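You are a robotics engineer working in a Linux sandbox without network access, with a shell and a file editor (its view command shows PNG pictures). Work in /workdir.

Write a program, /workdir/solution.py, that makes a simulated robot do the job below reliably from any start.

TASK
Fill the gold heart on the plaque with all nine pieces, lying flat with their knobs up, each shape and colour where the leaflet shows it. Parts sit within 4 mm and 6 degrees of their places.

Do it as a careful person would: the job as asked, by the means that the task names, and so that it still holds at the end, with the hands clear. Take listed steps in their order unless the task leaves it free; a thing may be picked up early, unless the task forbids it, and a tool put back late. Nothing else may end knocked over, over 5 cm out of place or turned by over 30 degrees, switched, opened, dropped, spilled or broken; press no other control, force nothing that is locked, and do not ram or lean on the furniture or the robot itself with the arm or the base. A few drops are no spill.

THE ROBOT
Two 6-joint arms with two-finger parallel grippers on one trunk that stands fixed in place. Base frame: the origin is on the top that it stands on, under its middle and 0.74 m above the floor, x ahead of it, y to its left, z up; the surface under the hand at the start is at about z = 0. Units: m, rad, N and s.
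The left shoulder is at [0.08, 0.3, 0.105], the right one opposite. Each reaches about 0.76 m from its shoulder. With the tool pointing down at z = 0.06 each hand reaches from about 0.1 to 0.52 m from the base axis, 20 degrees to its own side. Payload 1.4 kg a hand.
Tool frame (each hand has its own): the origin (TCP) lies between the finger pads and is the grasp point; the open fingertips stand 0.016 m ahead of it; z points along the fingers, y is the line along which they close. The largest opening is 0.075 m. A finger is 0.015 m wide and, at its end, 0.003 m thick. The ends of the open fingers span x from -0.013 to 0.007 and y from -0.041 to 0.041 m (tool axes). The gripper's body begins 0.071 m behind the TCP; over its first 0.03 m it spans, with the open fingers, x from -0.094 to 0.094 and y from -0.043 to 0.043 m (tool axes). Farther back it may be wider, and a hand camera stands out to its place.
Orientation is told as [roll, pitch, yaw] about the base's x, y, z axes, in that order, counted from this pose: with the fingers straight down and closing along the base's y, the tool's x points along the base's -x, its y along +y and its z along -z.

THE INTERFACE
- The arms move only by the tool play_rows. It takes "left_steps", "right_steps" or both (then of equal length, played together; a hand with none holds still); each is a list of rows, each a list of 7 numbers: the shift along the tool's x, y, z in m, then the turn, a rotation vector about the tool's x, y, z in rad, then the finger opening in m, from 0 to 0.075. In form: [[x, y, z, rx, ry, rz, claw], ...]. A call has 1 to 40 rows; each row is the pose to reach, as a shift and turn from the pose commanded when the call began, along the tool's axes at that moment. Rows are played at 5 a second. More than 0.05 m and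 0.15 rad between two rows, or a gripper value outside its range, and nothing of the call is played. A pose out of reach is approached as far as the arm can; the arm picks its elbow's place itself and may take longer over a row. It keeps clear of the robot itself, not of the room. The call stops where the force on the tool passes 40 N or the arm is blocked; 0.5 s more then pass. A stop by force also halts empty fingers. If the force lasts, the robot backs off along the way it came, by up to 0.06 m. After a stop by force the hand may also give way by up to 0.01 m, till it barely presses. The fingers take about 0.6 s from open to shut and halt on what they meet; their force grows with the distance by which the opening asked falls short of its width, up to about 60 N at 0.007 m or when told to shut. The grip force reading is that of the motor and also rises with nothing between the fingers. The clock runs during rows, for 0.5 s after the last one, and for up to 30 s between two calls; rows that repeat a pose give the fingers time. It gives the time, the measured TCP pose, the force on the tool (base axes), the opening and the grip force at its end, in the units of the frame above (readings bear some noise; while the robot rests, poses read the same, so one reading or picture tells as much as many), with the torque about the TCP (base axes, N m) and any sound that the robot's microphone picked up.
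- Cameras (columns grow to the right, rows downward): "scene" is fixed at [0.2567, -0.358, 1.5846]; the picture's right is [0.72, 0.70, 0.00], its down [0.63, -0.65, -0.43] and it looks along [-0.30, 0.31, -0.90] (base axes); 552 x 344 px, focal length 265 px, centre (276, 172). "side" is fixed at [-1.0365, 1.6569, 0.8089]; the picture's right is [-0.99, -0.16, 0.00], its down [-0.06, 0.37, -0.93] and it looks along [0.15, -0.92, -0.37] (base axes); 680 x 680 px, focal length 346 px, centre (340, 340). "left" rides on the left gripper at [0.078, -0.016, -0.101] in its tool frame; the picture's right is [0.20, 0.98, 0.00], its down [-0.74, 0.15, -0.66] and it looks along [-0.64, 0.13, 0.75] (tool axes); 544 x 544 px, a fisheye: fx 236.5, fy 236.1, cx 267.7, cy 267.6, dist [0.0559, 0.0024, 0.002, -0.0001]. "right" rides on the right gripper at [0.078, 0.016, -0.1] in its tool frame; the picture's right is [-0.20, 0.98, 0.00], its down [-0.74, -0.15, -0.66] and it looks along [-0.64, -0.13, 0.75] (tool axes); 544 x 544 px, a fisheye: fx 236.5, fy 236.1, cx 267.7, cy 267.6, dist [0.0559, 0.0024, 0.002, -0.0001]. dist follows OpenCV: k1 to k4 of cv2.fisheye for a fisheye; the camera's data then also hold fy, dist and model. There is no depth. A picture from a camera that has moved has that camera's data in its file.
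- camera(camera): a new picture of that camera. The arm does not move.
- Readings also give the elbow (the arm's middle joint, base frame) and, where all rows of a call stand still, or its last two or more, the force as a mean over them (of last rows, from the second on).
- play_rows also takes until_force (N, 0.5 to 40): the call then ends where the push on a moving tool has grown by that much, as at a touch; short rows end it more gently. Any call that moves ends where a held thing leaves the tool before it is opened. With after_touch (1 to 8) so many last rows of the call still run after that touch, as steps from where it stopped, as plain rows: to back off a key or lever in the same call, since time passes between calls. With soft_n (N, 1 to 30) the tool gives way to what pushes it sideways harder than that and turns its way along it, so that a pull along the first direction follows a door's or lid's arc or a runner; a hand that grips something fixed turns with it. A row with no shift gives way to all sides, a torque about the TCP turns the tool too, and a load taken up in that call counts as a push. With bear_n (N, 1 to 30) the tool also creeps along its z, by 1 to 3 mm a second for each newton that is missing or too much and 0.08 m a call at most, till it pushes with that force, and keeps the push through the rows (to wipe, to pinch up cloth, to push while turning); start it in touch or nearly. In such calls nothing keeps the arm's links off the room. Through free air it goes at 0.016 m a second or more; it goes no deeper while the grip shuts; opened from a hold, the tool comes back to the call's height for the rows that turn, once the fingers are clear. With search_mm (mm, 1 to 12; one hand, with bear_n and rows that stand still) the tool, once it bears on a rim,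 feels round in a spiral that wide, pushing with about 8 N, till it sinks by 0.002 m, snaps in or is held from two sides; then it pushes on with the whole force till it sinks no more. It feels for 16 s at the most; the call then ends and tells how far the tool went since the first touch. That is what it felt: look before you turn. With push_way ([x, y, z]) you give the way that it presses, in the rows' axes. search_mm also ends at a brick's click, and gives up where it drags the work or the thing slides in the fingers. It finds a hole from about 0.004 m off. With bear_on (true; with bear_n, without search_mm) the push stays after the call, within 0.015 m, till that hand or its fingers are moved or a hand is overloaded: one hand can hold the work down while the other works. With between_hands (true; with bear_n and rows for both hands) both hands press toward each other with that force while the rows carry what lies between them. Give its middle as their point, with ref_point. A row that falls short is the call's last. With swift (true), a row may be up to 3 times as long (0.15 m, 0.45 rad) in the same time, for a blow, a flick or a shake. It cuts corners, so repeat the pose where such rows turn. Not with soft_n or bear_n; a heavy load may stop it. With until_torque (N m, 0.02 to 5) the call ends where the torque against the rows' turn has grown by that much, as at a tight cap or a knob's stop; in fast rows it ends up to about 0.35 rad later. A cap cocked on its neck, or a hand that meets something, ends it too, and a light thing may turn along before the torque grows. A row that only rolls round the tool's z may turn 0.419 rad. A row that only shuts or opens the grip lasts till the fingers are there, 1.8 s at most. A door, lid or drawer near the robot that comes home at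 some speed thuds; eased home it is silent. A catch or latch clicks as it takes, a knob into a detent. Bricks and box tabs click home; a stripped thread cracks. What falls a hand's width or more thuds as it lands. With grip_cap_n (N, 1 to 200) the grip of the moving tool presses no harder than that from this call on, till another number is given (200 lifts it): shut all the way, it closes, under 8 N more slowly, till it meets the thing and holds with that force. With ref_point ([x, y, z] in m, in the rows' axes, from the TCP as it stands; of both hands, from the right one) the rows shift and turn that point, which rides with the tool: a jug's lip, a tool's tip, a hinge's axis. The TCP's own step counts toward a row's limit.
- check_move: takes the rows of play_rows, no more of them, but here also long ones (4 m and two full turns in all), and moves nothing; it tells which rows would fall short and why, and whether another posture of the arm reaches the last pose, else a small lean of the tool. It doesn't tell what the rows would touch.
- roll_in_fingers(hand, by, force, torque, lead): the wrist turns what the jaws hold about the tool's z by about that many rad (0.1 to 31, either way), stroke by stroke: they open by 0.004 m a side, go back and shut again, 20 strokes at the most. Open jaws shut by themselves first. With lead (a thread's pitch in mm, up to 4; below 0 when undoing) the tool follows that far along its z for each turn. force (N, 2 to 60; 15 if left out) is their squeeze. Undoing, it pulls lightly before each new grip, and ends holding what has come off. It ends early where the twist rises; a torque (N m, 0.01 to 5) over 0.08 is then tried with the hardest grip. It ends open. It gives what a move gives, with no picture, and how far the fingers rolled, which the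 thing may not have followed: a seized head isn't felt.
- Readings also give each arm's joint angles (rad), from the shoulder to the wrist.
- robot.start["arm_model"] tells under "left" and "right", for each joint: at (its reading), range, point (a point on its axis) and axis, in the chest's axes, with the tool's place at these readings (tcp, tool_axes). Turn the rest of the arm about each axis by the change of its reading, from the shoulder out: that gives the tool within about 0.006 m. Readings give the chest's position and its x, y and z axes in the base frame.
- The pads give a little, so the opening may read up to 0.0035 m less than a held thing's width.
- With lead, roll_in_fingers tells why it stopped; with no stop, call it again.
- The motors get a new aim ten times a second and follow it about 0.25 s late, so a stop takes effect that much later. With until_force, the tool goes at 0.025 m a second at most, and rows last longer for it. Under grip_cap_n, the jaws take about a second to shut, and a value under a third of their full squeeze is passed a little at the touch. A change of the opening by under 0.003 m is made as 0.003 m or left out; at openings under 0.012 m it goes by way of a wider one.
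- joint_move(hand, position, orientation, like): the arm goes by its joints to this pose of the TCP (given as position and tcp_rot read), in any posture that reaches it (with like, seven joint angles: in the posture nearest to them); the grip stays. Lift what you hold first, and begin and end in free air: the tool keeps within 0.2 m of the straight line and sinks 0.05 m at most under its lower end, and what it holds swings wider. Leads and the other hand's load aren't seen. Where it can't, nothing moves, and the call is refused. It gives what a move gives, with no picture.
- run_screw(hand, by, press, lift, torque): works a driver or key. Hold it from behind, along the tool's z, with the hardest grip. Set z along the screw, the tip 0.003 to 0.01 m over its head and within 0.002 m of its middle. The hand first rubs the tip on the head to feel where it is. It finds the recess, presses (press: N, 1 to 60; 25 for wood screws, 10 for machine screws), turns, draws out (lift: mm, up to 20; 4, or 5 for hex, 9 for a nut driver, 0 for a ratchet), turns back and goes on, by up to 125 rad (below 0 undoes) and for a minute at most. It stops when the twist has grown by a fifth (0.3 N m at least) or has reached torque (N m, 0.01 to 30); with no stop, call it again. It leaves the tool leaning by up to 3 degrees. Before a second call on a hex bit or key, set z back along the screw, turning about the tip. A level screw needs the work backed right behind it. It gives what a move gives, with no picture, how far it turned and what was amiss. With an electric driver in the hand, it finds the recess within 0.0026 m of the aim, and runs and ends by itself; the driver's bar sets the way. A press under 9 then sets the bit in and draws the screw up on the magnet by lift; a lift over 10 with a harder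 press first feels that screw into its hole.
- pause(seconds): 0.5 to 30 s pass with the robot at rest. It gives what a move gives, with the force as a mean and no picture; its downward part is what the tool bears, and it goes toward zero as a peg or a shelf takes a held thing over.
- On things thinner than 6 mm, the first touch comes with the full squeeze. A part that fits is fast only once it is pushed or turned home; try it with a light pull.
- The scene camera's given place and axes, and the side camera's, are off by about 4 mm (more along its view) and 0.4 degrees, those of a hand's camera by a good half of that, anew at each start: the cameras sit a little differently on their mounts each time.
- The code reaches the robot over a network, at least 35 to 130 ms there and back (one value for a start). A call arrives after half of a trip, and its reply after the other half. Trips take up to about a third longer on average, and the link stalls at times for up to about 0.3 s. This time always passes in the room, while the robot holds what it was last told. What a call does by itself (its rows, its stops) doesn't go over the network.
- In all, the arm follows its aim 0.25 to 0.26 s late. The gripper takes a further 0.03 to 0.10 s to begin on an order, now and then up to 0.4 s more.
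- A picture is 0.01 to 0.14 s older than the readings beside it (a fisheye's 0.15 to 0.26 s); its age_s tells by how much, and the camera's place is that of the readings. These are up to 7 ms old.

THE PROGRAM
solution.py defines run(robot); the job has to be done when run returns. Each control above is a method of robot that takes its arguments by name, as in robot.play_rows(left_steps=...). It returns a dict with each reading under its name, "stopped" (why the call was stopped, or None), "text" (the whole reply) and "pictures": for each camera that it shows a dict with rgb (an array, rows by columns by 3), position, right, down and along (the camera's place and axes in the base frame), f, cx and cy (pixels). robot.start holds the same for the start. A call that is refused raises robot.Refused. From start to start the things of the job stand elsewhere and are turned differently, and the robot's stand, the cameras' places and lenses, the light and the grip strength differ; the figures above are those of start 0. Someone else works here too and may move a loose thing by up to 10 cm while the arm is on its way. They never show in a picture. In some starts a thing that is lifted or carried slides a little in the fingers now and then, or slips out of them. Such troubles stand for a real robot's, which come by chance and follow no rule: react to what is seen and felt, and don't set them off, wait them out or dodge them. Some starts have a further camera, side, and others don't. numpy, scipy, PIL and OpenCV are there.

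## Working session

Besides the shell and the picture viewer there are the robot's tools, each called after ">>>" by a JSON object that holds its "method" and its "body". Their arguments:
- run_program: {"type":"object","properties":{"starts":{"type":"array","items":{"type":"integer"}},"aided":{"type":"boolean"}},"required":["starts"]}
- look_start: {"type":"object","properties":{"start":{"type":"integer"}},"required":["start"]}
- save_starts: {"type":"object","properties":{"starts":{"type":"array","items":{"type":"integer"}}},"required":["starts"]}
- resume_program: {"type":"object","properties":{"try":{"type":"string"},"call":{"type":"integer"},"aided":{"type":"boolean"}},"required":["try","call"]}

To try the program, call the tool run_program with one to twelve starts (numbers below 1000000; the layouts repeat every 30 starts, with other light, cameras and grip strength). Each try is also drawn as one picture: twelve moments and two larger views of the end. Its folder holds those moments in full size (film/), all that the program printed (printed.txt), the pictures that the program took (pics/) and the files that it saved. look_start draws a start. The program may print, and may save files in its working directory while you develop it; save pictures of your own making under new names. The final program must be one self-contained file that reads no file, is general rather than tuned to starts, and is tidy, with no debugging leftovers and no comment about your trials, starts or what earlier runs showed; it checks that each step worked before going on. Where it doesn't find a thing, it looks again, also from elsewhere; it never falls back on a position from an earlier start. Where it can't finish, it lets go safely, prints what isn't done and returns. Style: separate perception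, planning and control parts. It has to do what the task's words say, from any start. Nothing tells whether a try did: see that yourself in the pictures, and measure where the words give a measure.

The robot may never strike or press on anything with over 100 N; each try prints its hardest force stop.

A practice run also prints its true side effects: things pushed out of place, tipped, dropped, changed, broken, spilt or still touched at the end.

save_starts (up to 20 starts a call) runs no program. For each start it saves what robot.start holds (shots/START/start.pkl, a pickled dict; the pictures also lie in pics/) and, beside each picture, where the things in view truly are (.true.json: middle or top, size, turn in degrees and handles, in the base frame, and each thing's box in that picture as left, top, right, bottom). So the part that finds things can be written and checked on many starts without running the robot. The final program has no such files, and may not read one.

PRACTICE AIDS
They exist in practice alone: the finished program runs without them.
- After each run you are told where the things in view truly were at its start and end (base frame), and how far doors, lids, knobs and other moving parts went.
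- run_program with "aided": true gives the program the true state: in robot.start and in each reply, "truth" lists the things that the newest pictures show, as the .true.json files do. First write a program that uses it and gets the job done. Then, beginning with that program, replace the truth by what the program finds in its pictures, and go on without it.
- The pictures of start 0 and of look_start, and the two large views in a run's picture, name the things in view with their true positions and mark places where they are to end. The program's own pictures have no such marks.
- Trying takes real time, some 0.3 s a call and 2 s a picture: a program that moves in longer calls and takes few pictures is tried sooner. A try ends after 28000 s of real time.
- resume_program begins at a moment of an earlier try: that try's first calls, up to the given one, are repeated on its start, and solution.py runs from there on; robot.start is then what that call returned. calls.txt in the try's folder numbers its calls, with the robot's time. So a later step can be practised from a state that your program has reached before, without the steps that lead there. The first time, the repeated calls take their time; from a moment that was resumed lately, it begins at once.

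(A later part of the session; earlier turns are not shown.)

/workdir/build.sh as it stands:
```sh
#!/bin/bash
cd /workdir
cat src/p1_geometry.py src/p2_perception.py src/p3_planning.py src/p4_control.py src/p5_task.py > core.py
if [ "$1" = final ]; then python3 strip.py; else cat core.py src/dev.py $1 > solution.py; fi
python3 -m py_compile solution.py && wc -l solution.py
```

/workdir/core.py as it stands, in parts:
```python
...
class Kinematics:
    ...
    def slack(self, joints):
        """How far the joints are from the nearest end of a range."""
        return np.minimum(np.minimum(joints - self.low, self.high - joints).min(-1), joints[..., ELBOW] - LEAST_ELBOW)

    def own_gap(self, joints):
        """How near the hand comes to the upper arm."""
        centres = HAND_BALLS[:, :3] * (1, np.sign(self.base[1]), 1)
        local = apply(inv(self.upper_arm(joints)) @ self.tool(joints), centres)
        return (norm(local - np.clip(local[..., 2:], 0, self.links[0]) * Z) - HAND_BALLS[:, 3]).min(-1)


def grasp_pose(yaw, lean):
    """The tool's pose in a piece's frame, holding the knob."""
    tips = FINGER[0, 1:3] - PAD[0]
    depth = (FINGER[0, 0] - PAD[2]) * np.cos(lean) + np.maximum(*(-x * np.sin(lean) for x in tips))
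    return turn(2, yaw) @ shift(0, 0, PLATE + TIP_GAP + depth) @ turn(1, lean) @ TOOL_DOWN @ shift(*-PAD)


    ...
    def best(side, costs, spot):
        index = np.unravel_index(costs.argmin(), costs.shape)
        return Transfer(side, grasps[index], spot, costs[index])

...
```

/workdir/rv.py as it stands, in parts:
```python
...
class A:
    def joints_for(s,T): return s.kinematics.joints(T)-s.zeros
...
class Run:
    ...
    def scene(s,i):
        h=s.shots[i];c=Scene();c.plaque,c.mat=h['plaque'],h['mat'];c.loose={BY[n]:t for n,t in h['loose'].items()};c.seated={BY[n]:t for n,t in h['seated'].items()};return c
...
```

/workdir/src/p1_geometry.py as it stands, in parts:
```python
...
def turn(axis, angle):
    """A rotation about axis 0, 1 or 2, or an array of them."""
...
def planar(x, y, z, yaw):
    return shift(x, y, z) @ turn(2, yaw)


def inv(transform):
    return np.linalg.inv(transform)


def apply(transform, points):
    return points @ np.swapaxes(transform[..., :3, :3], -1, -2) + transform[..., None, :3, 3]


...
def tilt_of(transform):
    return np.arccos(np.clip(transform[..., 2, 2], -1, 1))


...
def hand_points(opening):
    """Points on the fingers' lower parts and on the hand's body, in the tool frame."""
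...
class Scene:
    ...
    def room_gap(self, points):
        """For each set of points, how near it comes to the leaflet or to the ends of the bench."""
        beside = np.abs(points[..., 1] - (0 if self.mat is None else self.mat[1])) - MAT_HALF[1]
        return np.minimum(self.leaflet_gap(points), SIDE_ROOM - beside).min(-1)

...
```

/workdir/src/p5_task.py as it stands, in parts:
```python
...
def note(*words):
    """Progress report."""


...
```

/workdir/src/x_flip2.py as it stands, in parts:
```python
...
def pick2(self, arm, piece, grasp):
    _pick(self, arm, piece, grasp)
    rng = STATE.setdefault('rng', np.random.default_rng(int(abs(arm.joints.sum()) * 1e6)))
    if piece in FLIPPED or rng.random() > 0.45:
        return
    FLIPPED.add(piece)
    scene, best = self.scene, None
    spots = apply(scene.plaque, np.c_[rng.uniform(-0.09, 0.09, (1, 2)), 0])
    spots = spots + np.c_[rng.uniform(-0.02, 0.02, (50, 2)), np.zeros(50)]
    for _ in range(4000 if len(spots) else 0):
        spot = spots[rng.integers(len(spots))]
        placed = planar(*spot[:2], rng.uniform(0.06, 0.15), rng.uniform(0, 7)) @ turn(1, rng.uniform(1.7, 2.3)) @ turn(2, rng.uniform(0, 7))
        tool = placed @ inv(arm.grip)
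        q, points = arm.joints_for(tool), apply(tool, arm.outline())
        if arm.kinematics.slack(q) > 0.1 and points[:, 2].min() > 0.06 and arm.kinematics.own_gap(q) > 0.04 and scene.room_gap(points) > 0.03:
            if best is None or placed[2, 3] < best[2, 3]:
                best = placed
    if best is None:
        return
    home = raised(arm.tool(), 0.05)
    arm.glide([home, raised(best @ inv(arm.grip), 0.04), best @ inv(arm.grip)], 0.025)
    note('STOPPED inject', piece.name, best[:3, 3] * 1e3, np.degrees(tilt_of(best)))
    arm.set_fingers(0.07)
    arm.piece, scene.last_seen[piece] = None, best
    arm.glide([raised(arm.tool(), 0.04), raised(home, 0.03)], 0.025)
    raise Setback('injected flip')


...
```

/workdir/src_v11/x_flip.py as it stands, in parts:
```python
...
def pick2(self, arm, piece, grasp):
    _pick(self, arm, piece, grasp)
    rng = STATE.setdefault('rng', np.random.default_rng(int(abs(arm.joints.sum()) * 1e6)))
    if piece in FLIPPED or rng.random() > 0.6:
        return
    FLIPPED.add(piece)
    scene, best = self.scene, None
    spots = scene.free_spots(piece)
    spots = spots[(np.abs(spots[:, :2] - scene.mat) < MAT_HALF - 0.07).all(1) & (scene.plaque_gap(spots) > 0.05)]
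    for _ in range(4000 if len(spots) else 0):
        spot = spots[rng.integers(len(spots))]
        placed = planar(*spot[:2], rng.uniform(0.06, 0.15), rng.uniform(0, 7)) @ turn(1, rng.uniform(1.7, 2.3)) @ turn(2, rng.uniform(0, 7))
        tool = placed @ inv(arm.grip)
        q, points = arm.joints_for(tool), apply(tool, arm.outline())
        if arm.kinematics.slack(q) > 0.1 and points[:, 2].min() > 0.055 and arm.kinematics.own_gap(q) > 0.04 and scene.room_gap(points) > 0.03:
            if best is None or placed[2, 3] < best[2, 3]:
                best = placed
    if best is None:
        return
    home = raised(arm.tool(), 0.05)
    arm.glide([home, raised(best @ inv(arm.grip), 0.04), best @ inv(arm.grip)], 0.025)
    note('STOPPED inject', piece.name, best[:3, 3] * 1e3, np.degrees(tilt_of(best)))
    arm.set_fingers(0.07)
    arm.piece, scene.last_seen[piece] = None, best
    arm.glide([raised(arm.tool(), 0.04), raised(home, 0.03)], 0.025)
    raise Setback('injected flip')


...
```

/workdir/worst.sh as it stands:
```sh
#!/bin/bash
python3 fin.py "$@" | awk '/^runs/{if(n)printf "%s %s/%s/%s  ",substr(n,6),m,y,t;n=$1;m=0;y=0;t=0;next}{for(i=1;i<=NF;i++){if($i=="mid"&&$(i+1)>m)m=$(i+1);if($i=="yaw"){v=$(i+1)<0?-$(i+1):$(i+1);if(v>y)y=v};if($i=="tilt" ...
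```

>>> {"method": "run_program", "body": {"starts": [161,162,163,164,165,166], "aided": true}}

```text
start 161: the program ran to its end; ended at 534 s after 261 calls; force stops 0; side effects: none; picture: runs/026_start161/film.png
truly, at the start (base frame, m): heart plaque middle [0.289, 0.044, 0.019], turned -90.0 degrees; teal square piece middle [0.238, 0.413, 0.021], turned 160.0 degrees; orange long piece middle [0.457, -0.185, 0.021], turned 167.0 degrees; purple slanted piece middle [0.412, 0.345, 0.021], turned -17.0 degrees; yellow triangle piece middle [0.209, -0.194, 0.021], turned -103.0 degrees; red quarter piece middle [0.335, -0.169, 0.021], turned -85.0 degrees; pink quarter piece middle [0.186, 0.224, 0.021], turned -158.0 degrees; blue quarter piece middle [0.452, -0.023, 0.021], turned 25.0 degrees; green wedge piece middle [0.318, 0.218, 0.021], turned 41.0 degrees; pink wedge piece middle [0.48, 0.103, 0.021], turned 15.0 degrees; heart mosaic project board middle [0.334, 0.044, 0.005], turned -90.0 degrees; heart mosaic leaflet middle [0.624, 0.049, 0.133], turned -92.0 degrees; cardboard base middle [0.207, 0.546, 0.005], turned 91.0 degrees
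truly, at the end (base frame, m): heart plaque middle [0.289, 0.044, 0.019], turned -90.0 degrees; teal square piece middle [0.247, 0.044, 0.034], turned 90.0 degrees; orange long piece middle [0.298, 0.011, 0.034], turned -89.0 degrees; purple slanted piece middle [0.298, 0.061, 0.034], turned -89.0 degrees; yellow triangle piece middle [0.281, 0.094, 0.034], turned -89.0 degrees; red quarter piece middle [0.339, 0.079, 0.034], turned -90.0 degrees; pink quarter piece middle [0.314, 0.102, 0.034], turned -89.0 degrees; blue quarter piece middle [0.315, -0.015, 0.034], turned -92.0 degrees; green wedge piece middle [0.339, -0.008, 0.034], turned -90.0 degrees; pink wedge piece middle [0.339, 0.029, 0.034], turned -90.0 degrees; cardboard base middle [0.207, 0.546, 0.005], turned 91.0 degrees; heart mosaic project board middle [0.334, 0.044, 0.005], turned -90.0 degrees
Setback: the orange long piece needs another grasp.
All nine pieces lie in the heart.

start 162: the program ran to its end; ended at 592 s after 278 calls; force stops 0; side effects: none; picture: runs/026_start162/film.png
truly, at the start (base frame, m): heart plaque middle [0.339, 0.044, 0.019], turned -90.0 degrees; teal square piece middle [0.251, 0.378, 0.021], turned 96.0 degrees; orange long piece middle [0.441, -0.276, 0.021], turned -149.0 degrees; purple slanted piece middle [0.475, 0.352, 0.021], turned -75.0 degrees; yellow triangle piece middle [0.264, -0.19, 0.021], turned -166.0 degrees; red quarter piece middle [0.39, -0.138, 0.021], turned -60.0 degrees; pink quarter piece middle [0.233, 0.206, 0.021], turned -19.0 degrees; blue quarter piece middle [0.432, 0.223, 0.021], turned 154.0 degrees; green wedge piece middle [0.509, -0.007, 0.021], turned -143.0 degrees; pink wedge piece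 middle [0.525, -0.167, 0.021], turned 122.0 degrees; cardboard base middle [0.42, 0.515, 0.005], turned 89.0 degrees; heart mosaic project board middle [0.384, 0.044, 0.005], turned -90.0 degrees; heart mosaic leaflet middle [0.671, 0.024, 0.133], turned -90.0 degrees
truly, at the end (base frame, m): heart plaque middle [0.339, 0.044, 0.019], turned -90.0 degrees; teal square piece middle [0.297, 0.044, 0.034], turned 90.0 degrees; orange long piece middle [0.347, 0.011, 0.034], turned -90.0 degrees; purple slanted piece middle [0.348, 0.061, 0.034], turned -90.0 degrees; yellow triangle piece middle [0.33, 0.094, 0.034], turned -90.0 degrees; red quarter piece middle [0.388, 0.078, 0.034], turned -90.0 degrees; pink quarter piece middle [0.364, 0.102, 0.034], turned -89.0 degrees; blue quarter piece middle [0.364, -0.013, 0.034], turned -90.0 degrees; green wedge piece middle [0.39, -0.004, 0.034], turned -89.0 degrees; pink wedge piece middle [0.389, 0.029, 0.034], turned -89.0 degrees; cardboard base middle [0.42, 0.515, 0.005], turned 89.0 degrees; heart mosaic project board middle [0.384, 0.044, 0.005], turned -90.0 degrees
Setback: the teal square needs another grasp.
[170 p61 367s] STOPPED inject red quarter [328.9  56.1 147.4] 98.59
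Setback: injected flip.
All nine pieces lie in the heart.

start 163: the program ran to its end; ended at 561 s after 276 calls; force stops 0; side effects: none; picture: runs/026_start163/film.png
truly, at the start (base frame, m): heart plaque middle [0.339, -0.056, 0.019], turned -90.0 degrees; teal square piece middle [0.21, 0.18, 0.02], turned 91.0 degrees; orange long piece middle [0.366, -0.425, 0.021], turned -3.0 degrees; purple slanted piece middle [0.498, 0.212, 0.021], turned -83.0 degrees; yellow triangle piece middle [0.222, -0.235, 0.021], turned -49.0 degrees; red quarter piece middle [0.39, -0.238, 0.021], turned -60.0 degrees; pink quarter piece middle [0.295, 0.167, 0.021], turned 164.0 degrees; blue quarter piece middle [0.42, 0.139, 0.021], turned 74.0 degrees; green wedge piece middle [0.494, 0.032, 0.021], turned 90.0 degrees; pink wedge piece middle [0.493, -0.045, 0.021], turned -51.0 degrees; cardboard base middle [0.306, 0.433, 0.005], turned 77.0 degrees; heart mosaic project board middle [0.384, -0.056, 0.005], turned -90.0 degrees; heart mosaic leaflet middle [0.676, -0.08, 0.133], turned -90.0 degrees
truly, at the end (base frame, m): heart plaque middle [0.339, -0.056, 0.019], turned -90.0 degrees; teal square piece middle [0.297, -0.056, 0.034], turned 90.0 degrees; orange long piece middle [0.348, -0.089, 0.034], turned -90.0 degrees; purple slanted piece middle [0.347, -0.039, 0.034], turned -89.0 degrees; yellow triangle piece middle [0.33, -0.006, 0.034], turned -89.0 degrees; red quarter piece middle [0.388, -0.022, 0.034], turned -90.0 degrees; pink quarter piece middle [0.364, 0.002, 0.034], turned -89.0 degrees; blue quarter piece middle [0.365, -0.114, 0.034], turned -90.0 degrees; green wedge piece middle [0.391, -0.105, 0.034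], turned -89.0 degrees; pink wedge piece middle [0.389, -0.071, 0.034], turned -90.0 degrees; cardboard base middle [0.306, 0.433, 0.005], turned 77.0 degrees; heart mosaic project board middle [0.384, -0.056, 0.005], turned -90.0 degrees; red tape gun middle [0.401, 0.738, 0.029], turned 10.0 degrees
All nine pieces lie in the heart.

start 164: the program ran to its end; ended at 594 s after 276 calls; force stops 0; side effects: none; picture: runs/026_start164/film.png
truly, at the start (base frame, m): heart plaque middle [0.339, -0.006, 0.019], turned -90.0 degrees; teal square piece middle [0.291, 0.38, 0.02], turned 67.0 degrees; orange long piece middle [0.509, -0.292, 0.021], turned -101.0 degrees; purple slanted piece middle [0.473, 0.31, 0.021], turned -80.0 degrees; yellow triangle piece middle [0.252, -0.17, 0.021], turned -30.0 degrees; red quarter piece middle [0.421, -0.168, 0.021], turned -120.0 degrees; pink quarter piece middle [0.254, 0.164, 0.021], turned -106.0 degrees; blue quarter piece middle [0.501, 0.094, 0.021], turned -154.0 degrees; green wedge piece middle [0.505, 0.181, 0.021], turned 69.0 degrees; pink wedge piece middle [0.5, -0.135, 0.021], turned 35.0 degrees; cardboard base middle [0.32, 0.484, 0.005], turned 109.0 degrees; heart mosaic project board middle [0.384, -0.006, 0.005], turned -90.0 degrees; heart mosaic leaflet middle [0.669, -0.006, 0.133], turned -90.0 degrees
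truly, at the end (base frame, m): heart plaque middle [0.339, -0.006, 0.019], turned -90.0 degrees; teal square piece middle [0.297, -0.006, 0.034], turned -90.0 degrees; orange long piece middle [0.347, -0.039, 0.034], turned -90.0 degrees; purple slanted piece middle [0.347, 0.011, 0.034], turned -90.0 degrees; yellow triangle piece middle [0.33, 0.044, 0.034], turned -90.0 degrees; red quarter piece middle [0.389, 0.03, 0.034], turned -90.0 degrees; pink quarter piece middle [0.364, 0.051, 0.034], turned -89.0 degrees; blue quarter piece middle [0.364, -0.065, 0.034], turned -92.0 degrees; green wedge piece middle [0.388, -0.058, 0.034], turned -92.0 degrees; pink wedge piece middle [0.39, -0.021, 0.034], turned -88.0 degrees; cardboard base middle [0.32, 0.484, 0.005], turned 109.0 degrees; heart mosaic project board middle [0.384, -0.006, 0.005], turned -90.0 degrees
[254 p92 547s] NOT SEATED 0
All nine pieces lie in the heart.

start 165: the program ran to its end; ended at 600 s after 294 calls; force stops 0; side effects: none; picture: runs/026_start165/film.png
truly, at the start (base frame, m): heart plaque middle [0.337, 0.085, 0.019], turned -89.0 degrees; teal square piece middle [0.271, 0.391, 0.021], turned -156.0 degrees; orange long piece middle [0.417, -0.22, 0.021], turned -18.0 degrees; purple slanted piece middle [0.431, 0.419, 0.021], turned -172.0 degrees; yellow triangle piece middle [0.269, -0.149, 0.021], turned 123.0 degrees; red quarter piece middle [0.516, -0.014, 0.021], turned 96.0 degrees; pink quarter piece middle [0.269, 0.264, 0.021], turned 97.0 degrees; blue quarter piece middle [0.481, 0.275, 0.021], turned -39.0 degrees; green wedge piece middle [0.37, 0.296, 0.021], turned 49.0 degrees; pink wedge piece middle [0.425, -0.118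, 0.021], turned -6.0 degrees; heart mosaic project board middle [0.382, 0.086, 0.005], turned -89.0 degrees; keepsake album project board middle [0.372, 0.094, -0.136], turned -90.0 degrees; heart mosaic leaflet middle [0.669, 0.094, 0.133], turned -90.0 degrees; cardboard base middle [0.264, 0.597, 0.005], turned 80.0 degrees; green paper tube middle [0.372, -0.206, -0.244], turned -90.0 degrees; short divider middle [0.362, 0.354, -0.263], turned -90.0 degrees
truly, at the end (base frame, m): heart plaque middle [0.336, 0.085, 0.019], turned -89.0 degrees; teal square piece middle [0.294, 0.085, 0.034], turned 91.0 degrees; orange long piece middle [0.345, 0.052, 0.034], turned -89.0 degrees; purple slanted piece middle [0.345, 0.102, 0.034], turned 91.0 degrees; yellow triangle piece middle [0.327, 0.136, 0.034], turned -89.0 degrees; red quarter piece middle [0.386, 0.12, 0.034], turned -90.0 degrees; pink quarter piece middle [0.361, 0.143, 0.034], turned -89.0 degrees; blue quarter piece middle [0.363, 0.027, 0.034], turned -90.0 degrees; green wedge piece middle [0.388, 0.034, 0.034], turned -89.0 degrees; pink wedge piece middle [0.387, 0.071, 0.034], turned -90.0 degrees; cardboard base middle [0.264, 0.597, 0.005], turned 80.0 degrees; heart mosaic project board middle [0.382, 0.086, 0.005], turned -89.0 degrees; keepsake album project board middle [0.372, 0.094, -0.136], turned -90.0 degrees
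All nine pieces lie in the heart.

start 166: the program ran to its end; ended at 658 s after 305 calls; force stops 0; side effects: none; picture: runs/026_start166/film.png
truly, at the start (base frame, m): heart plaque middle [0.287, 0.036, 0.019], turned -91.0 degrees; teal square piece middle [0.224, 0.282, 0.021], turned -123.0 degrees; orange long piece middle [0.412, -0.298, 0.021], turned 68.0 degrees; purple slanted piece middle [0.398, 0.353, 0.021], turned 108.0 degrees; yellow triangle piece middle [0.149, -0.145, 0.018], turned -59.0 degrees; red quarter piece middle [0.347, -0.153, 0.021], turned -16.0 degrees; pink quarter piece middle [0.235, 0.183, 0.021], turned 82.0 degrees; blue quarter piece middle [0.447, 0.135, 0.021], turned 22.0 degrees; green wedge piece middle [0.344, 0.245, 0.021], turned 34.0 degrees; pink wedge piece middle [0.476, -0.092, 0.021], turned -56.0 degrees; cardboard base middle [0.266, 0.505, 0.005], turned 89.0 degrees; heart mosaic project board middle [0.332, 0.035, 0.005], turned -91.0 degrees; heart mosaic leaflet middle [0.624, 0.02, 0.133], turned -89.0 degrees
truly, at the end (base frame, m): heart plaque middle [0.287, 0.036, 0.019], turned -91.0 degrees; teal square piece middle [0.245, 0.036, 0.034], turned 179.0 degrees; orange long piece middle [0.294, 0.002, 0.034], turned -91.0 degrees; purple slanted piece middle [0.295, 0.053, 0.034], turned 89.0 degrees; yellow triangle piece middle [0.279, 0.086, 0.034], turned -91.0 degrees; red quarter piece middle [0.336, 0.069, 0.034], turned -91.0 degrees; pink quarter piece middle [0.313, 0.093, 0.034], turned -89.0 degrees; blue quarter piece middle [0.311, -0.023, 0.034], turned -93.0 degrees; green wedge piece middle [0.337, -0.017, 0.034], turned -91.0 degrees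; pink wedge piece middle [0.337, 0.02, 0.034], turned -91.0 degrees; cardboard base middle [0.266, 0.505, 0.005], turned 89.0 degrees; heart mosaic project board middle [0.332, 0.035, 0.005], turned -91.0 degrees
Setback: the green wedge needs another grasp.
All nine pieces lie in the heart.
```

```bash
cd /workdir && ./worst.sh 026; python3 - <<'E'
s=open('src/x_flip2.py').read()
s=s.replace("rng.uniform(0.06, 0.15)","rng.uniform(0.08, 0.17)").replace("rng.uniform(1.7, 2.3)","rng.uniform(0.9, 2.3)").replace("placed[2, 3] < best[2, 3]","tilt_of(placed) > tilt_of(best)").replace("range(4000","range(6000").replace("rng.random() > 0.45","rng.random() > 0.6")
s=s.replace("    if best is None:\n        return\n","    if best is None:\n        return note('NOT injected')\n")
open('src/x_flip2.py','w').write(s)
E
./build.sh src/x_flip2.py; cat > q.py <<'E'
from rv import *
r=Run('026_start163');sc=r.scene(40);rng=np.random.default_rng(0)
for side,arm in r.arms.items():
  grip=inv(grasp_pose(0,0));out=[]
  for _ in range(6000):
    spot=apply(sc.plaque,np.c_[rng.uniform(-0.09,0.09,(1,2)),0])[0]
    placed = planar(*spot[:2], rng.uniform(0.08, 0.17), rng.uniform(0, 7)) @ turn(1, rng.uniform(0.9, 2.3)) @ turn(2, rng.uniform(0, 7))
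    tool=placed@inv(grip);q=arm.joints_for(tool);pts=apply(tool,hand_points(0.012))
    if arm.kinematics.slack(q) > 0.1 and pts[:, 2].min() > 0.06 and arm.kinematics.own_gap(q) > 0.04 and sc.room_gap(pts) > 0.03: out.append(np.degrees(tilt_of(placed)))
  print(side,len(out),np.sort(out)[-8:])
E
python3 q.py
```

```text
026_start161 2.3/2/0  026_start162 2.8/1.0/0  026_start163 2.3/1.0/0  026_start164 2.3/2/0  026_start165 2.2/1/0  026_start166 2.5/2.0/0
1912 solution.py
left 399 [90.7 91.2 91.3 91.3 93.7 94.3 94.6 95.3]
right 433 [87.4 87.7 89.  89.2 90.2 92.3 93.  93.9]
```

>>> {"method": "run_program", "body": {"starts": [167,168,169,170,171,172], "aided": true}}

```text
start 167: the program ran to its end; ended at 5752 s after 1612 calls; force stops 0; side effects: none; picture: runs/027_start167/film.png
truly, at the start (base frame, m): heart plaque middle [0.435, -0.011, 0.019], turned 178.0 degrees; teal square piece middle [0.202, 0.282, 0.021], turned -177.0 degrees; orange long piece middle [0.481, -0.268, 0.021], turned -13.0 degrees; purple slanted piece middle [0.437, 0.351, 0.021], turned -66.0 degrees; yellow triangle piece middle [0.222, -0.21, 0.021], turned 107.0 degrees; red quarter piece middle [0.357, -0.192, 0.021], turned 66.0 degrees; pink quarter piece middle [0.221, 0.17, 0.021], turned 109.0 degrees; blue quarter piece middle [0.474, 0.179, 0.021], turned -39.0 degrees; green wedge piece middle [0.373, 0.143, 0.021], turned 120.0 degrees; pink wedge piece middle [0.503, -0.169, 0.021], turned -137.0 degrees; cardboard base middle [0.32, 0.486, 0.005], turned 106.0 degrees; heart mosaic project board middle [0.375, -0.011, 0.005], turned -89.0 degrees; heart mosaic leaflet middle [0.669, -0.006, 0.133], turned -90.0 degrees
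truly, at the end (base frame, m): heart plaque middle [0.436, -0.011, 0.019], turned 178.0 degrees; teal square piece middle [0.437, 0.031, 0.034], turned 178.0 degrees; orange long piece middle [0.412, -0.003, 0.03], turned 95.0 degrees; purple slanted piece middle [0.557, 0.003, 0.024], turned 50.0 degrees; yellow triangle piece middle [0.441, -0.157, 0.017], turned -109.0 degrees; red quarter piece middle [0.468, -0.061, 0.034], turned 178.0 degrees; pink quarter piece middle [0.491, -0.036, 0.034], turned 180.0 degrees; blue quarter piece middle [0.379, -0.033, 0.034], turned 178.0 degrees; green wedge piece middle [0.385, -0.058, 0.034], turned 178.0 degrees; pink wedge piece middle [0.556, -0.083, 0.014], turned -4.0 degrees; cardboard base middle [0.32, 0.486, 0.005], turned 106.0 degrees; heart mosaic project board middle [0.375, -0.011, 0.005], turned -89.0 degrees
inject red quarter [433.8  76.7 146.6] 97.88
Setback: injected flip.
[980 p359 3811s] NOT SEATED 0
[1003 p364 3851s] NOT SEATED 1
[1021 p368 3882s] NOT SEATED 2
[1055 p380 3947s] NOT CONFIRMED teal square
[1055 p380 3947s] NOT CONFIRMED pink quarter
[1055 p380 3947s] NOT CONFIRMED red quarter
Setback: the teal square is not where it was.
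Setback: no hand can take the teal square.
Setback: no hand can take the teal square.
[1087 p394 4066s] NOT SEATED 0
[1099 p397 4085s] NOT SEATED 1
Setback: the pink quarter is not where it was.
Setback: the pink quarter is not where it was.
Setback: the pink quarter is not where it was.
Setback: the fingers do not get round the knob of the pink quarter.
Setback: the yellow triangle is not where it was.
Setback: no hand can take the pink quarter.
Setback: the yellow triangle needs another grasp.
Setback: the yellow triangle is not where it was.
[1259 p461 4688s] NOT CONFIRMED pink quarter
[1296 p473 4771s] STOPPED inject blue quarter [373.3 -41.5 162.9] 95.77
Setback: injected flip.
[1360 p494 4920s] STOPPED inject pink wedge [ 519.4 -122.1  159.1] 98.92
Setback: injected flip.
Setback: no hand can take the pink wedge.
Setback: no hand can take the pink wedge.
Setback: no hand can take the pink wedge.
Setback: no hand can take the pink wedge.
Setback: no hand can take the pink wedge.
[1399 p511 5113s] TURN pink wedge right None None None
[1399 p511 5113s] TURN pink wedge left None None None
Setback: no hand can turn the pink wedge over.
[1405 p514 5135s] TURN pink wedge right None None None
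[1405 p514 5135s] TURN pink wedge left None None None
Setback: no hand can turn the pink wedge over.
Setback: no hand can take the pink wedge.
Setback: no hand can take the pink wedge.
Setback: no hand can take the pink wedge.
Setback: no hand can take the pink wedge.
[1449 p534 5358s] TURN pink wedge right None None None
[1449 p534 5358s] TURN pink wedge left None None None
Setback: no hand can turn the pink wedge over.
[1453 p536 5371s] TURN pink wedge right None None None
[1453 p536 5371s] TURN pink wedge left None None None
Setback: no hand can turn the pink wedge over.
[1493 p551 5449s] NOT CONFIRMED teal square
Setback: the teal square is not where it was.
Setback: no hand can take the teal square.
[1515 p559 5533s] STOPPED inject teal square [364.8 -76.8 159.6] 97.46
Setback: injected flip.
[1578 p580 5674s] NOT CONFIRMED green wedge
Not in place: orange long piece, purple slanted piece, yellow triangle, pink quarter, pink wedge

start 168: the program ran to its end; ended at 998 s after 395 calls; force stops 0; side effects: none; picture: runs/027_start168/film.png
truly, at the start (base frame, m): heart plaque middle [0.289, -0.006, 0.019], turned -90.0 degrees; teal square piece middle [0.175, 0.261, 0.021], turned -7.0 degrees; orange long piece middle [0.3, -0.294, 0.021], turned 105.0 degrees; purple slanted piece middle [0.384, 0.336, 0.021], turned -25.0 degrees; yellow triangle piece middle [0.211, -0.178, 0.021], turned -160.0 degrees; red quarter piece middle [0.445, -0.116, 0.021], turned 177.0 degrees; pink quarter piece middle [0.182, 0.167, 0.021], turned -38.0 degrees; blue quarter piece middle [0.33, 0.186, 0.021], turned -115.0 degrees; green wedge piece middle [0.44, 0.022, 0.021], turned -24.0 degrees; pink wedge piece middle [0.347, -0.206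, 0.021], turned -6.0 degrees; cardboard base middle [0.284, 0.497, 0.005], turned 86.0 degrees; heart mosaic project board middle [0.334, -0.006, 0.005], turned -90.0 degrees; heart mosaic leaflet middle [0.624, -0.012, 0.133], turned -89.0 degrees
truly, at the end (base frame, m): heart plaque middle [0.289, -0.006, 0.019], turned -90.0 degrees; teal square piece middle [0.247, -0.006, 0.034], turned 0.0 degrees; orange long piece middle [0.298, -0.04, 0.034], turned -90.0 degrees; purple slanted piece middle [0.297, 0.011, 0.034], turned -90.0 degrees; yellow triangle piece middle [0.281, 0.044, 0.034], turned -90.0 degrees; red quarter piece middle [0.338, 0.029, 0.034], turned -89.0 degrees; pink quarter piece middle [0.315, 0.052, 0.034], turned -89.0 degrees; blue quarter piece middle [0.317, -0.065, 0.034], turned -87.0 degrees; green wedge piece middle [0.284, -0.064, 0.033], turned 74.0 degrees; pink wedge piece middle [0.339, -0.022, 0.034], turned -90.0 degrees; cardboard base middle [0.284, 0.497, 0.005], turned 86.0 degrees; heart mosaic project board middle [0.334, -0.006, 0.005], turned -90.0 degrees
[183 p66 383s] STOPPED time_s: 382.6 | left_position: [0.3298, 0.1819, 0.0898] | left_tcp_rot: [0.005, -0.148, -1
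Setback: left arm: stopped in row 8 (left hand): the held thing left the tool; the commanded pose is now the measured one.
[253 p89 521s] STOPPED inject green wedge [269.3 -51.9 144.6] 94.86
Setback: injected flip.
[263 p92 553s] TURN green wedge right None None None
[266 p93 563s] TURN green wedge left None None None
Setback: no hand can turn the green wedge over.
[273 p96 586s] TURN green wedge right None None None
[276 p97 596s] TURN green wedge left None None None
Setback: no hand can turn the green wedge over.
[283 p100 621s] TURN green wedge right None None None
[286 p101 630s] TURN green wedge left None None None
Setback: no hand can turn the green wedge over.
[293 p104 654s] TURN green wedge right None None None
[296 p105 664s] TURN green wedge left None None None
Setback: no hand can turn the green wedge over.
[303 p108 688s] TURN green wedge right None None None
[306 p109 698s] TURN green wedge left 0.87 [ 772.8 -540.9 -331.8  269.8  -62.4   39.2] 0.15
Setback: the fingers did not shut on the green wedge.
[317 p112 735s] TURN green wedge right None None None
[320 p113 744s] TURN green wedge left None None None
Setback: no hand can turn the green wedge over.
[327 p116 767s] TURN green wedge right None None None
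[330 p117 777s] TURN green wedge left None None None
Setback: no hand can turn the green wedge over.
[337 p120 801s] TURN green wedge right None None None
[340 p121 811s] TURN green wedge left None None None
Setback: no hand can turn the green wedge over.
[347 p124 834s] TURN green wedge right None None None
[350 p125 844s] TURN green wedge left None None None
Setback: no hand can turn the green wedge over.
[357 p128 868s] TURN green wedge right None None None
[360 p129 878s] TURN green wedge left None None None
Setback: no hand can turn the green wedge over.
[367 p132 901s] TURN green wedge right None None None
[370 p133 911s] TURN green wedge left 0.88 [ 774.1 -540.3 -330.   270.   -62.7   39.3] 0.15
Setback: the fingers did not shut on the green wedge.
[381 p136 948s] TURN green wedge right None None None
[384 p137 958s] TURN green wedge left None None None
Setback: no hand can turn the green wedge over.
[391 p140 982s] TURN green wedge right None None None
[394 p141 992s] TURN green wedge left None None None
Setback: no hand can turn the green wedge over.
Not in place: green wedge

start 169: the program ran to its end; ended at 1337 s after 518 calls; force stops 0; side effects: none; picture: runs/027_start169/film.png
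truly, at the start (base frame, m): heart plaque middle [0.339, 0.044, 0.019], turned -90.0 degrees; teal square piece middle [0.32, 0.274, 0.021], turned -166.0 degrees; orange long piece middle [0.45, -0.231, 0.021], turned -97.0 degrees; purple slanted piece middle [0.432, 0.402, 0.021], turned 48.0 degrees; yellow triangle piece middle [0.243, -0.211, 0.021], turned -26.0 degrees; red quarter piece middle [0.401, -0.115, 0.021], turned 113.0 degrees; pink quarter piece middle [0.215, 0.208, 0.021], turned 113.0 degrees; blue quarter piece middle [0.459, 0.235, 0.021], turned -119.0 degrees; green wedge piece middle [0.532, 0.105, 0.021], turned -69.0 degrees; pink wedge piece middle [0.51, -0.086, 0.021], turned -30.0 degrees; heart mosaic project board middle [0.384, 0.044, 0.005], turned -90.0 degrees; cardboard base middle [0.423, 0.547, 0.005], turned 104.0 degrees; heart mosaic leaflet middle [0.669, 0.044, 0.133], turned -90.0 degrees
truly, at the end (base frame, m): heart plaque middle [0.339, 0.044, 0.019], turned -90.0 degrees; teal square piece middle [0.297, 0.044, 0.034], turned -180.0 degrees; orange long piece middle [0.348, 0.011, 0.034], turned -90.0 degrees; purple slanted piece middle [0.348, 0.062, 0.034], turned -89.0 degrees; yellow triangle piece middle [0.332, 0.095, 0.034], turned -89.0 degrees; red quarter piece middle [0.389, 0.079, 0.034], turned -89.0 degrees; pink quarter piece middle [0.365, 0.103, 0.034], turned -89.0 degrees; blue quarter piece middle [0.364, -0.014, 0.034], turned -90.0 degrees; green wedge piece middle [0.482, 0.089, 0.022], turned 14.0 degrees; pink wedge piece middle [0.389, 0.029, 0.034], turned -90.0 degrees; cardboard base middle [0.423, 0.547, 0.005], turned 104.0 degrees; heart mosaic project board middle [0.384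, 0.044, 0.005], turned -90.0 degrees
2
Setback: injected flip.
[234 p83 509s] STOPPED inject pink wedge [373.2  36.9 159.9] 102.45
Setback: injected flip.
[271 p95 592s] STOPPED inject green wedge [414.6  87.8 144.6] 100.19
Setback: injected flip.
[290 p102 645s] TURN green wedge left None None None
[293 p103 655s] TURN green wedge right None None None
Setback: no hand can turn the green wedge over.
[304 p108 686s] TURN green wedge left None None None
[307 p109 696s] TURN green wedge right 0.93 [-400.5  701.7 -589.2  487.6   75.    28.9] None
Setback: no hand can turn the green wedge over.
[324 p116 746s] TURN green wedge left None None None
[327 p117 756s] TURN green wedge right None None None
Setback: no hand can turn the green wedge over.
[348 p125 820s] TURN green wedge left None None None
[351 p126 830s] TURN green wedge right 0.88 [-398.7  708.3 -582.5  486.    74.6   29.1] None
Setback: no hand can turn the green wedge over.
[366 p132 875s] TURN green wedge left None None None
[369 p133 886s] TURN green wedge right None None None
Setback: no hand can turn the green wedge over.
[390 p141 948s] TURN green wedge left None None None
[393 p142 958s] TURN green wedge right None None None
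Setback: no hand can turn the green wedge over.
[408 p148 1002s] TURN green wedge left None None None
[411 p149 1012s] TURN green wedge right None None None
Setback: no hand can turn the green wedge over.
[426 p155 1059s] TURN green wedge left None None None
[429 p156 1068s] TURN green wedge right 0.93 [-406.6  706.2 -579.6  484.6   74.2   29. ] None
Setback: no hand can turn the green wedge over.
[444 p162 1112s] TURN green wedge left None None None
[447 p163 1122s] TURN green wedge right None None None
Setback: no hand can turn the green wedge over.
[458 p168 1154s] TURN green wedge left None None None
[461 p169 1164s] TURN green wedge right 0.93 [-395.1  708.6 -584.7  487.4   75.9   28.9] None
Setback: no hand can turn the green wedge over.
[478 p176 1213s] TURN green wedge left None None None
[481 p177 1223s] TURN green wedge right 0.95 [-403.9  699.9 -589.1  488.1   75.8   28.6] None
Setback: no hand can turn the green wedge over.
[496 p183 1269s] TURN green wedge left None None None
[499 p184 1279s] TURN green wedge right 0.95 [-401.5  708.6 -580.2  484.6   74.5   28.3] None
Setback: no hand can turn the green wedge over.
[514 p190 1322s] TURN green wedge left None None None
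[517 p191 1332s] TURN green wedge right None None None
Setback: no hand can turn the green wedge over.
Not in place: green wedge

start 170: the program ran to its end; ended at 5443 s after 2166 calls; force stops 0; side effects: none; picture: runs/027_start170/film.png
truly, at the start (base frame, m): heart plaque middle [0.339, 0.094, 0.019], turned -90.0 degrees; teal square piece middle [0.246, 0.426, 0.021], turned -13.0 degrees; orange long piece middle [0.375, -0.257, 0.021], turned 101.0 degrees; purple slanted piece middle [0.365, 0.377, 0.021], turned -28.0 degrees; yellow triangle piece middle [0.285, -0.094, 0.021], turned -146.0 degrees; red quarter piece middle [0.501, 0.072, 0.021], turned 113.0 degrees; pink quarter piece middle [0.209, 0.31, 0.02], turned 87.0 degrees; blue quarter piece middle [0.51, 0.196, 0.021], turned -45.0 degrees; green wedge piece middle [0.389, 0.249, 0.021], turned 133.0 degrees; pink wedge piece middle [0.495, -0.117, 0.021], turned -174.0 degrees; heart mosaic project board middle [0.384, 0.094, 0.005], turned -90.0 degrees; cardboard base middle [0.387, 0.586, 0.005], turned 105.0 degrees; heart mosaic leaflet middle [0.669, 0.094, 0.133], turned -90.0 degrees; desk caddy project board middle [0.372, 0.094, -0.28], turned -90.0 degrees
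truly, at the end (base frame, m): heart plaque middle [0.337, 0.089, 0.019], turned -90.0 degrees; teal square piece middle [0.295, 0.089, 0.034], turned -180.0 degrees; orange long piece middle [0.306, 0.278, 0.021], turned -29.0 degrees; purple slanted piece middle [0.327, 0.429, 0.021], turned -113.0 degrees; yellow triangle piece middle [0.33, 0.098, 0.038], turned -143.0 degrees; red quarter piece middle [0.385, 0.122, 0.034], turned -90.0 degrees; pink quarter piece middle [0.361, 0.147, 0.034], turned -89.0 degrees; blue quarter piece middle [0.353, 0.096, 0.037], turned 48.0 degrees; green wedge piece middle [0.386, 0.04, 0.034], turned -90.0 degrees; pink wedge piece middle [0.387, 0.075, 0.034], turned -93.0 degrees; cardboard base middle [0.387, 0.586, 0.005], turned 105.0 degrees; heart mosaic project board middle [0.384, 0.094, 0.005], turned -90.0 degrees
1200 p477 3405s] NOT SEATED 0
[1234 p489 3467s] NOT CONFIRMED orange long piece
[1283 p506 3564s] NOT CONFIRMED orange long piece
[1325 p522 3642s] NOT CONFIRMED orange long piece
[1367 p538 3722s] NOT CONFIRMED orange long piece
[1410 p554 3809s] NOT CONFIRMED orange long piece
[1418 p557 3833s] STOPPED inject blue quarter [371.8  72.3 162.4] 95.65
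Setback: injected flip.
Setback: the fingers do not get round the knob of the blue quarter.
Setback: the blue quarter was not found.
Setback: the blue quarter needs another grasp.
Setback: no hand can take the blue quarter.
Setback: the fingers do not get round the knob of the blue quarter.
Setback: the blue quarter is not where it was.
Setback: the blue quarter is not where it was.
Setback: the blue quarter is not where it was.
Setback: the blue quarter needs another grasp.
Setback: the orange long piece is not where it was.
Setback: the orange long piece is not where it was.
Setback: the blue quarter is not where it was.
Setback: no hand can take the blue quarter.
[1542 p607 4268s] NOT SEATED 0
[1557 p611 4291s] NOT SEATED 1
[1565 p613 4304s] NOT SEATED 2
[1581 p617 4329s] NOT SEATED 3
[1592 p620 4347s] NOT SEATED 4
[1616 p629 4391s] NOT CONFIRMED red quarter
Setback: the pink wedge does not go in.
Setback: the red quarter is not where it was.
[1658 p644 4486s] STOPPED inject pink wedge [352.9  32.4 158.7] 96.6
Setback: injected flip.
Setback: the fingers do not get round the knob of the pink wedge.
[1691 p655 4561s] NOT SEATED 0
[1701 p658 4575s] NOT SEATED 1
[1712 p661 4591s] NOT SEATED 2
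[1724 p664 4609s] NOT SEATED 4
Setback: the pink wedge does not go in.
[1755 p674 4666s] NOT SEATED 0
[1768 p678 4684s] NOT SEATED 1
[1778 p681 4699s] NOT SEATED 2
[1788 p684 4714s] NOT SEATED 4
Setback: the pink wedge does not go in.
[1815 p693 4764s] NOT SEATED 0
[1826 p696 4780s] NOT SEATED 1
[1838 p699 4799s] NOT SEATED 2
[1849 p702 4815s] NOT SEATED 4
Setback: the pink wedge does not go in.
[1914 p725 4951s] STOPPED inject green wedge [396.6  74.  158.8] 91.97
Setback: injected flip.
[1923 p728 4981s] TURN green wedge left 0.93 [ 922.   191.4 -336.4  455.7  100.8   24.1] 0.45
[1972 p744 5081s] NOT CONFIRMED red quarter
[1972 p744 5081s] NOT CONFIRMED pink wedge
[1972 p744 5081s] NOT CONFIRMED green wedge
[2074 p783 5259s] NOT CONFIRMED red quarter
[2074 p783 5259s] NOT CONFIRMED green wedge
[2137 p807 5382s] NOT CONFIRMED green wedge
Not in place: orange long piece, purple slanted piece, yellow triangle, blue quarter

start 171: the program ran to its end; ended at 884 s after 372 calls; force stops 0; side effects: none; picture: runs/027_start171/film.png
truly, at the start (base frame, m): heart plaque middle [0.339, 0.044, 0.019], turned -90.0 degrees; teal square piece middle [0.218, 0.278, 0.021], turned -16.0 degrees; orange long piece middle [0.338, -0.277, 0.021], turned 156.0 degrees; purple slanted piece middle [0.418, 0.426, 0.022], turned 162.0 degrees; yellow triangle piece middle [0.252, -0.167, 0.021], turned 107.0 degrees; red quarter piece middle [0.528, -0.04, 0.021], turned 90.0 degrees; pink quarter piece middle [0.296, 0.418, 0.021], turned 86.0 degrees; blue quarter piece middle [0.502, 0.204, 0.021], turned -96.0 degrees; green wedge piece middle [0.421, 0.257, 0.021], turned 129.0 degrees; pink wedge piece middle [0.34, -0.169, 0.021], turned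 -120.0 degrees; cardboard base middle [0.342, 0.519, 0.005], turned 90.0 degrees; heart mosaic project board middle [0.384, 0.044, 0.005], turned -90.0 degrees; heart mosaic leaflet middle [0.674, 0.041, 0.133], turned -89.0 degrees
truly, at the end (base frame, m): heart plaque middle [0.339, 0.044, 0.019], turned -90.0 degrees; teal square piece middle [0.297, 0.044, 0.034], turned -90.0 degrees; orange long piece middle [0.347, 0.011, 0.034], turned -90.0 degrees; purple slanted piece middle [0.348, 0.061, 0.034], turned -90.0 degrees; yellow triangle piece middle [0.331, 0.094, 0.034], turned -90.0 degrees; red quarter piece middle [0.388, 0.078, 0.034], turned -90.0 degrees; pink quarter piece middle [0.364, 0.101, 0.034], turned -90.0 degrees; blue quarter piece middle [0.364, -0.014, 0.034], turned -91.0 degrees; green wedge piece middle [0.388, -0.006, 0.034], turned -90.0 degrees; pink wedge piece middle [0.389, 0.029, 0.034], turned -90.0 degrees; cardboard base middle [0.342, 0.52, 0.005], turned 90.0 degrees; heart mosaic project board middle [0.384, 0.044, 0.005], turned -90.0 degrees
[82 p32 199s] STOPPED inject purple slanted piece [296.2  29.4 160.3] 91.78
Setback: injected flip.
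[92 p35 237s] TURN purple slanted piece right 0.95 [  51.2  822.8 -566.1  294.5  -11.5   47.3] 0.15
[136 p48 350s] STOPPED inject yellow triangle [305.1 -16.  153.9] 95.08
Setback: injected flip.
[173 p60 441s] STOPPED inject pink quarter [366.   67.3 161.6] 94.09
Setback: injected flip.
[229 p78 570s] STOPPED inject red quarter [336.2 -18.1 154. ] 99.57
Setback: injected flip.
Setback: no hand can take the red quarter.
[269 p91 668s] STOPPED inject blue quarter [331.1  -0.8 135.4] 92.16
Setback: injected flip.
[311 p106 758s] STOPPED inject pink wedge [426.1 115.7 163.5] 99.61
Setback: injected flip.
All nine pieces lie in the heart.

start 172: the program ran to its end; ended at 5367 s after 1501 calls; force stops 1, the hardest at 42 N; side effects: none; picture: runs/027_start172/film.png
truly, at the start (base frame, m): heart plaque middle [0.289, -0.056, 0.019], turned -90.0 degrees; teal square piece middle [0.296, 0.261, 0.021], turned -70.0 degrees; orange long piece middle [0.437, -0.39, 0.021], turned -179.0 degrees; purple slanted piece middle [0.421, 0.252, 0.021], turned -143.0 degrees; yellow triangle piece middle [0.219, -0.358, 0.021], turned 42.0 degrees; red quarter piece middle [0.439, -0.035, 0.021], turned 84.0 degrees; pink quarter piece middle [0.18, 0.114, 0.021], turned 125.0 degrees; blue quarter piece middle [0.449, 0.069, 0.021], turned 76.0 degrees; green wedge piece middle [0.354, 0.16, 0.021], turned 111.0 degrees; pink wedge piece middle [0.431, -0.207, 0.021], turned 40.0 degrees; cardboard base middle [0.267, 0.438, 0.005], turned 80.0 degrees; heart mosaic project board middle [0.334, -0.056, 0.005], turned -90.0 degrees; heart mosaic leaflet middle [0.619, -0.039, 0.133], turned -90.0 degrees; purple paper tube middle [0.322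, -0.246, -0.244], turned -90.0 degrees; green paper tube middle [0.322, -0.356, -0.244], turned -90.0 degrees; short divider middle [0.252, 0.204, -0.263], turned -90.0 degrees
truly, at the end (base frame, m): heart plaque middle [0.266, -0.082, 0.019], turned -100.0 degrees; teal square piece middle [0.225, -0.075, 0.034], turned 170.0 degrees; orange long piece middle [0.269, -0.116, 0.034], turned -100.0 degrees; purple slanted piece middle [0.277, -0.067, 0.034], turned 80.0 degrees; yellow triangle piece middle [0.301, -0.204, 0.032], turned 176.0 degrees; red quarter piece middle [0.321, -0.055, 0.034], turned -100.0 degrees; pink quarter piece middle [0.214, -0.063, 0.04], turned -129.0 degrees; blue quarter piece middle [0.28, -0.144, 0.034], turned -102.0 degrees; green wedge piece middle [0.306, -0.139, 0.034], turned -101.0 degrees; pink wedge piece middle [0.313, -0.106, 0.034], turned -101.0 degrees; cardboard base middle [0.267, 0.438, 0.005], turned 80.0 degrees; heart mosaic project board middle [0.334, -0.056, 0.005], turned -90.0 degrees; red tape gun middle [0.351, 0.738, 0.029], turned 10.0 degrees; green paper tube middle [0.322, -0.356, -0.244], turned -90.0 degrees
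211 2142s] TURN pink quarter left None None None
Setback: no hand can turn the pink quarter over.
[547 p218 2234s] TURN pink quarter right None None None
[550 p219 2244s] TURN pink quarter left None None None
Setback: no hand can turn the pink quarter over.
[567 p226 2336s] TURN pink quarter right None None None
[570 p227 2346s] TURN pink quarter left None None None
Setback: no hand can turn the pink quarter over.
Setback: the pink quarter is not where it was.
Setback: the pink quarter is not where it was.
[653 p260 2772s] TURN pink quarter right None None None
[656 p261 2782s] TURN pink quarter left None None None
Setback: no hand can turn the pink quarter over.
[694 p276 2866s] NOT CONFIRMED teal square
Setback: the teal square was not found.
Setback: the teal square was not found.
Setback: the teal square was not found.
Setback: no hand can take the teal square.
Setback: the teal square was not found.
Setback: the teal square is not where it was.
Setback: no hand can take the teal square.
Setback: the teal square was not found.
Setback: no hand can take the teal square.
Setback: the teal square was not found.
Setback: no hand can take the teal square.
Setback: the teal square was not found.
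Setback: no hand can take the teal square.
[1068 p415 4476s] STOPPED inject blue quarter [ 359.5 -141.3  161.6] 105.45
Setback: injected flip.
Setback: the yellow triangle needs another grasp.
Setback: no hand can take the yellow triangle.
Setback: no hand can take the yellow triangle.
[1108 p428 4574s] STOPPED time_s: 4574.5 | left_position: [0.2991, 0.3808, 0.1947] | left_tcp_rot: [0.04, -0.487, 0.
Setback: right arm: stopped in row 5 (right hand): the force on the tool passed its limit at 42 N (the readings are from after the stop); the commanded pose is now the measured one.
[1182 p448 4708s] NOT SEATED 0
[1197 p452 4731s] NOT SEATED 1
[1248 p467 4849s] STOPPED inject green wedge [ 309.3 -137.8  163.7] 91.26
Setback: injected flip.
[1257 p470 4877s] TURN green wedge right None None None
[1260 p471 4887s] TURN green wedge left 0.95 [-576.   751.9 -320.8  262.5 -165.9   40.4] 0.0
[1309 p481 4995s] NOT SEATED 0
[1341 p487 5050s] NOT SEATED 1
[1374 p494 5110s] NOT SEATED 2
[1406 p500 5166s] NOT SEATED 3
[1411 p502 5173s] NOT SEATED 4
[1435 p511 5223s] NOT CONFIRMED red quarter
Setback: the green wedge does not go in.
[1446 p515 5258s] STOPPED inject red quarter [330.3 -87.1 161.8] 88.47
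Setback: injected flip.
Not in place: teal square, yellow triangle, pink quarter
```

```bash
cd /workdir; grep -h "inject \|NOT CONF\|TURN\|SETBACK\|=====" runs/027_start167/notes.txt | cut -c1-110 | head -60
```

```text
[27 p13 79s] ===== teal square left spot None cost 5.2
[51 p21 137s] ===== orange long piece right spot None cost 5.24
[58 p23 162s] SETBACK right arm: stopped in row 8 (right hand): the held thing left the tool; the commanded po
[64 p24 171s] ===== orange long piece right spot None cost 5.41
[73 p27 208s] STOPPED inject orange long piece [390.4 -24.5 160.3] 97.99
[76 p27 219s] SETBACK injected flip
[118 p42 400s] ===== orange long piece right spot [ 441.4 -287.4] cost 7.58
[121 p43 412s] SETBACK the orange long piece is not where it was
[130 p47 453s] ===== orange long piece right spot [245.  -48.5] cost 7.25
[133 p48 470s] SETBACK the orange long piece is not where it was
[142 p52 513s] ===== orange long piece right spot [245.  -75.1] cost 7.32
[145 p53 535s] SETBACK the orange long piece is not where it was
[154 p57 577s] ===== orange long piece right spot [245.  -48.5] cost 7.34
[157 p58 595s] SETBACK the orange long piece is not where it was
[166 p62 637s] ===== orange long piece right spot [245.    4.5] cost 7.46
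[169 p63 656s] SETBACK the orange long piece is not where it was
[178 p67 703s] ===== orange long piece right spot [ 441.4 -287.4] cost 7.59
[181 p68 720s] SETBACK the orange long piece is not where it was
[190 p72 767s] ===== orange long piece right spot [245.  -48.5] cost 7.9
[193 p73 786s] SETBACK the orange long piece is not where it was
[202 p77 828s] ===== orange long piece right spot [245.  -48.5] cost 7.81
[205 p78 846s] SETBACK the orange long piece is not where it was
[219 p84 916s] TURN orange long piece right None None None
[222 p85 926s] TURN orange long piece left None None None
[222 p85 926s] SETBACK no hand can turn the orange long piece over
[261 p100 1082s] SETBACK the orange long piece was not found
[296 p114 1229s] ===== orange long piece right spot [ 245.  -101.6] cost 8.21
[299 p115 1244s] SETBACK the orange long piece is not where it was
[308 p119 1287s] ===== orange long piece right spot [ 416.8 -287.4] cost 7.98
[311 p120 1304s] SETBACK the orange long piece is not where it was
[311 p120 1304s] ===== purple slanted piece left spot None cost 4.6
[323 p124 1341s] STOPPED inject purple slanted piece [513.9 -30.3 166.9] 106.59
[326 p124 1353s] SETBACK injected flip
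[367 p139 1520s] SETBACK the purple slanted piece was not found
[407 p154 1690s] SETBACK the purple slanted piece was not found
[447 p169 1828s] SETBACK the purple slanted piece was not found
[459 p174 1872s] SETBACK no hand can take the purple slanted piece
[502 p189 2045s] SETBACK the purple slanted piece was not found
[544 p204 2199s] SETBACK the purple slanted piece was not found
[586 p219 2374s] SETBACK the purple slanted piece was not found
[628 p234 2522s] SETBACK the purple slanted piece was not found
[637 p238 2560s] SETBACK no hand can take the purple slanted piece
[680 p253 2743s] SETBACK the purple slanted piece was not found
[689 p257 2782s] ===== orange long piece left spot [245. -22.] cost 8.27
[691 p258 2789s] SETBACK the orange long piece is not where it was
[691 p258 2789s] SETBACK no hand can take the purple slanted piece
[734 p273 2941s] SETBACK the purple slanted piece was not found
[734 p273 2941s] ===== yellow triangle left spot None cost 6.53
[745 p278 2968s] SETBACK the fingers do not get round the knob of the yellow triangle
[749 p279 2981s] ===== yellow triangle left spot None cost 7.53
[764 p285 3024s] SETBACK left arm: stopped in row 33 (left hand): the held thing left the tool; the commanded 
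[771 p286 3041s] ===== yellow triangle left spot [318.6 163.8] cost 19.34
[774 p287 3060s] SETBACK the yellow triangle is not where it was
[777 p288 3074s] ===== yellow triangle right spot None cost 5.7
[779 p289 3081s] SETBACK the yellow triangle is not where it was
[783 p291 3096s] ===== yellow triangle right spot [ 441.4 -207.8] cost 11.84
[785 p292 3106s] SETBACK the yellow triangle is not where it was
[789 p294 3122s] ===== yellow triangle right spot None cost 11.74
[791 p295 3130s] SETBACK the yellow triangle is not where it was
[795 p297 3148s] ===== yellow triangle right spot [ 441.4 -207.8] cost 14.39
```

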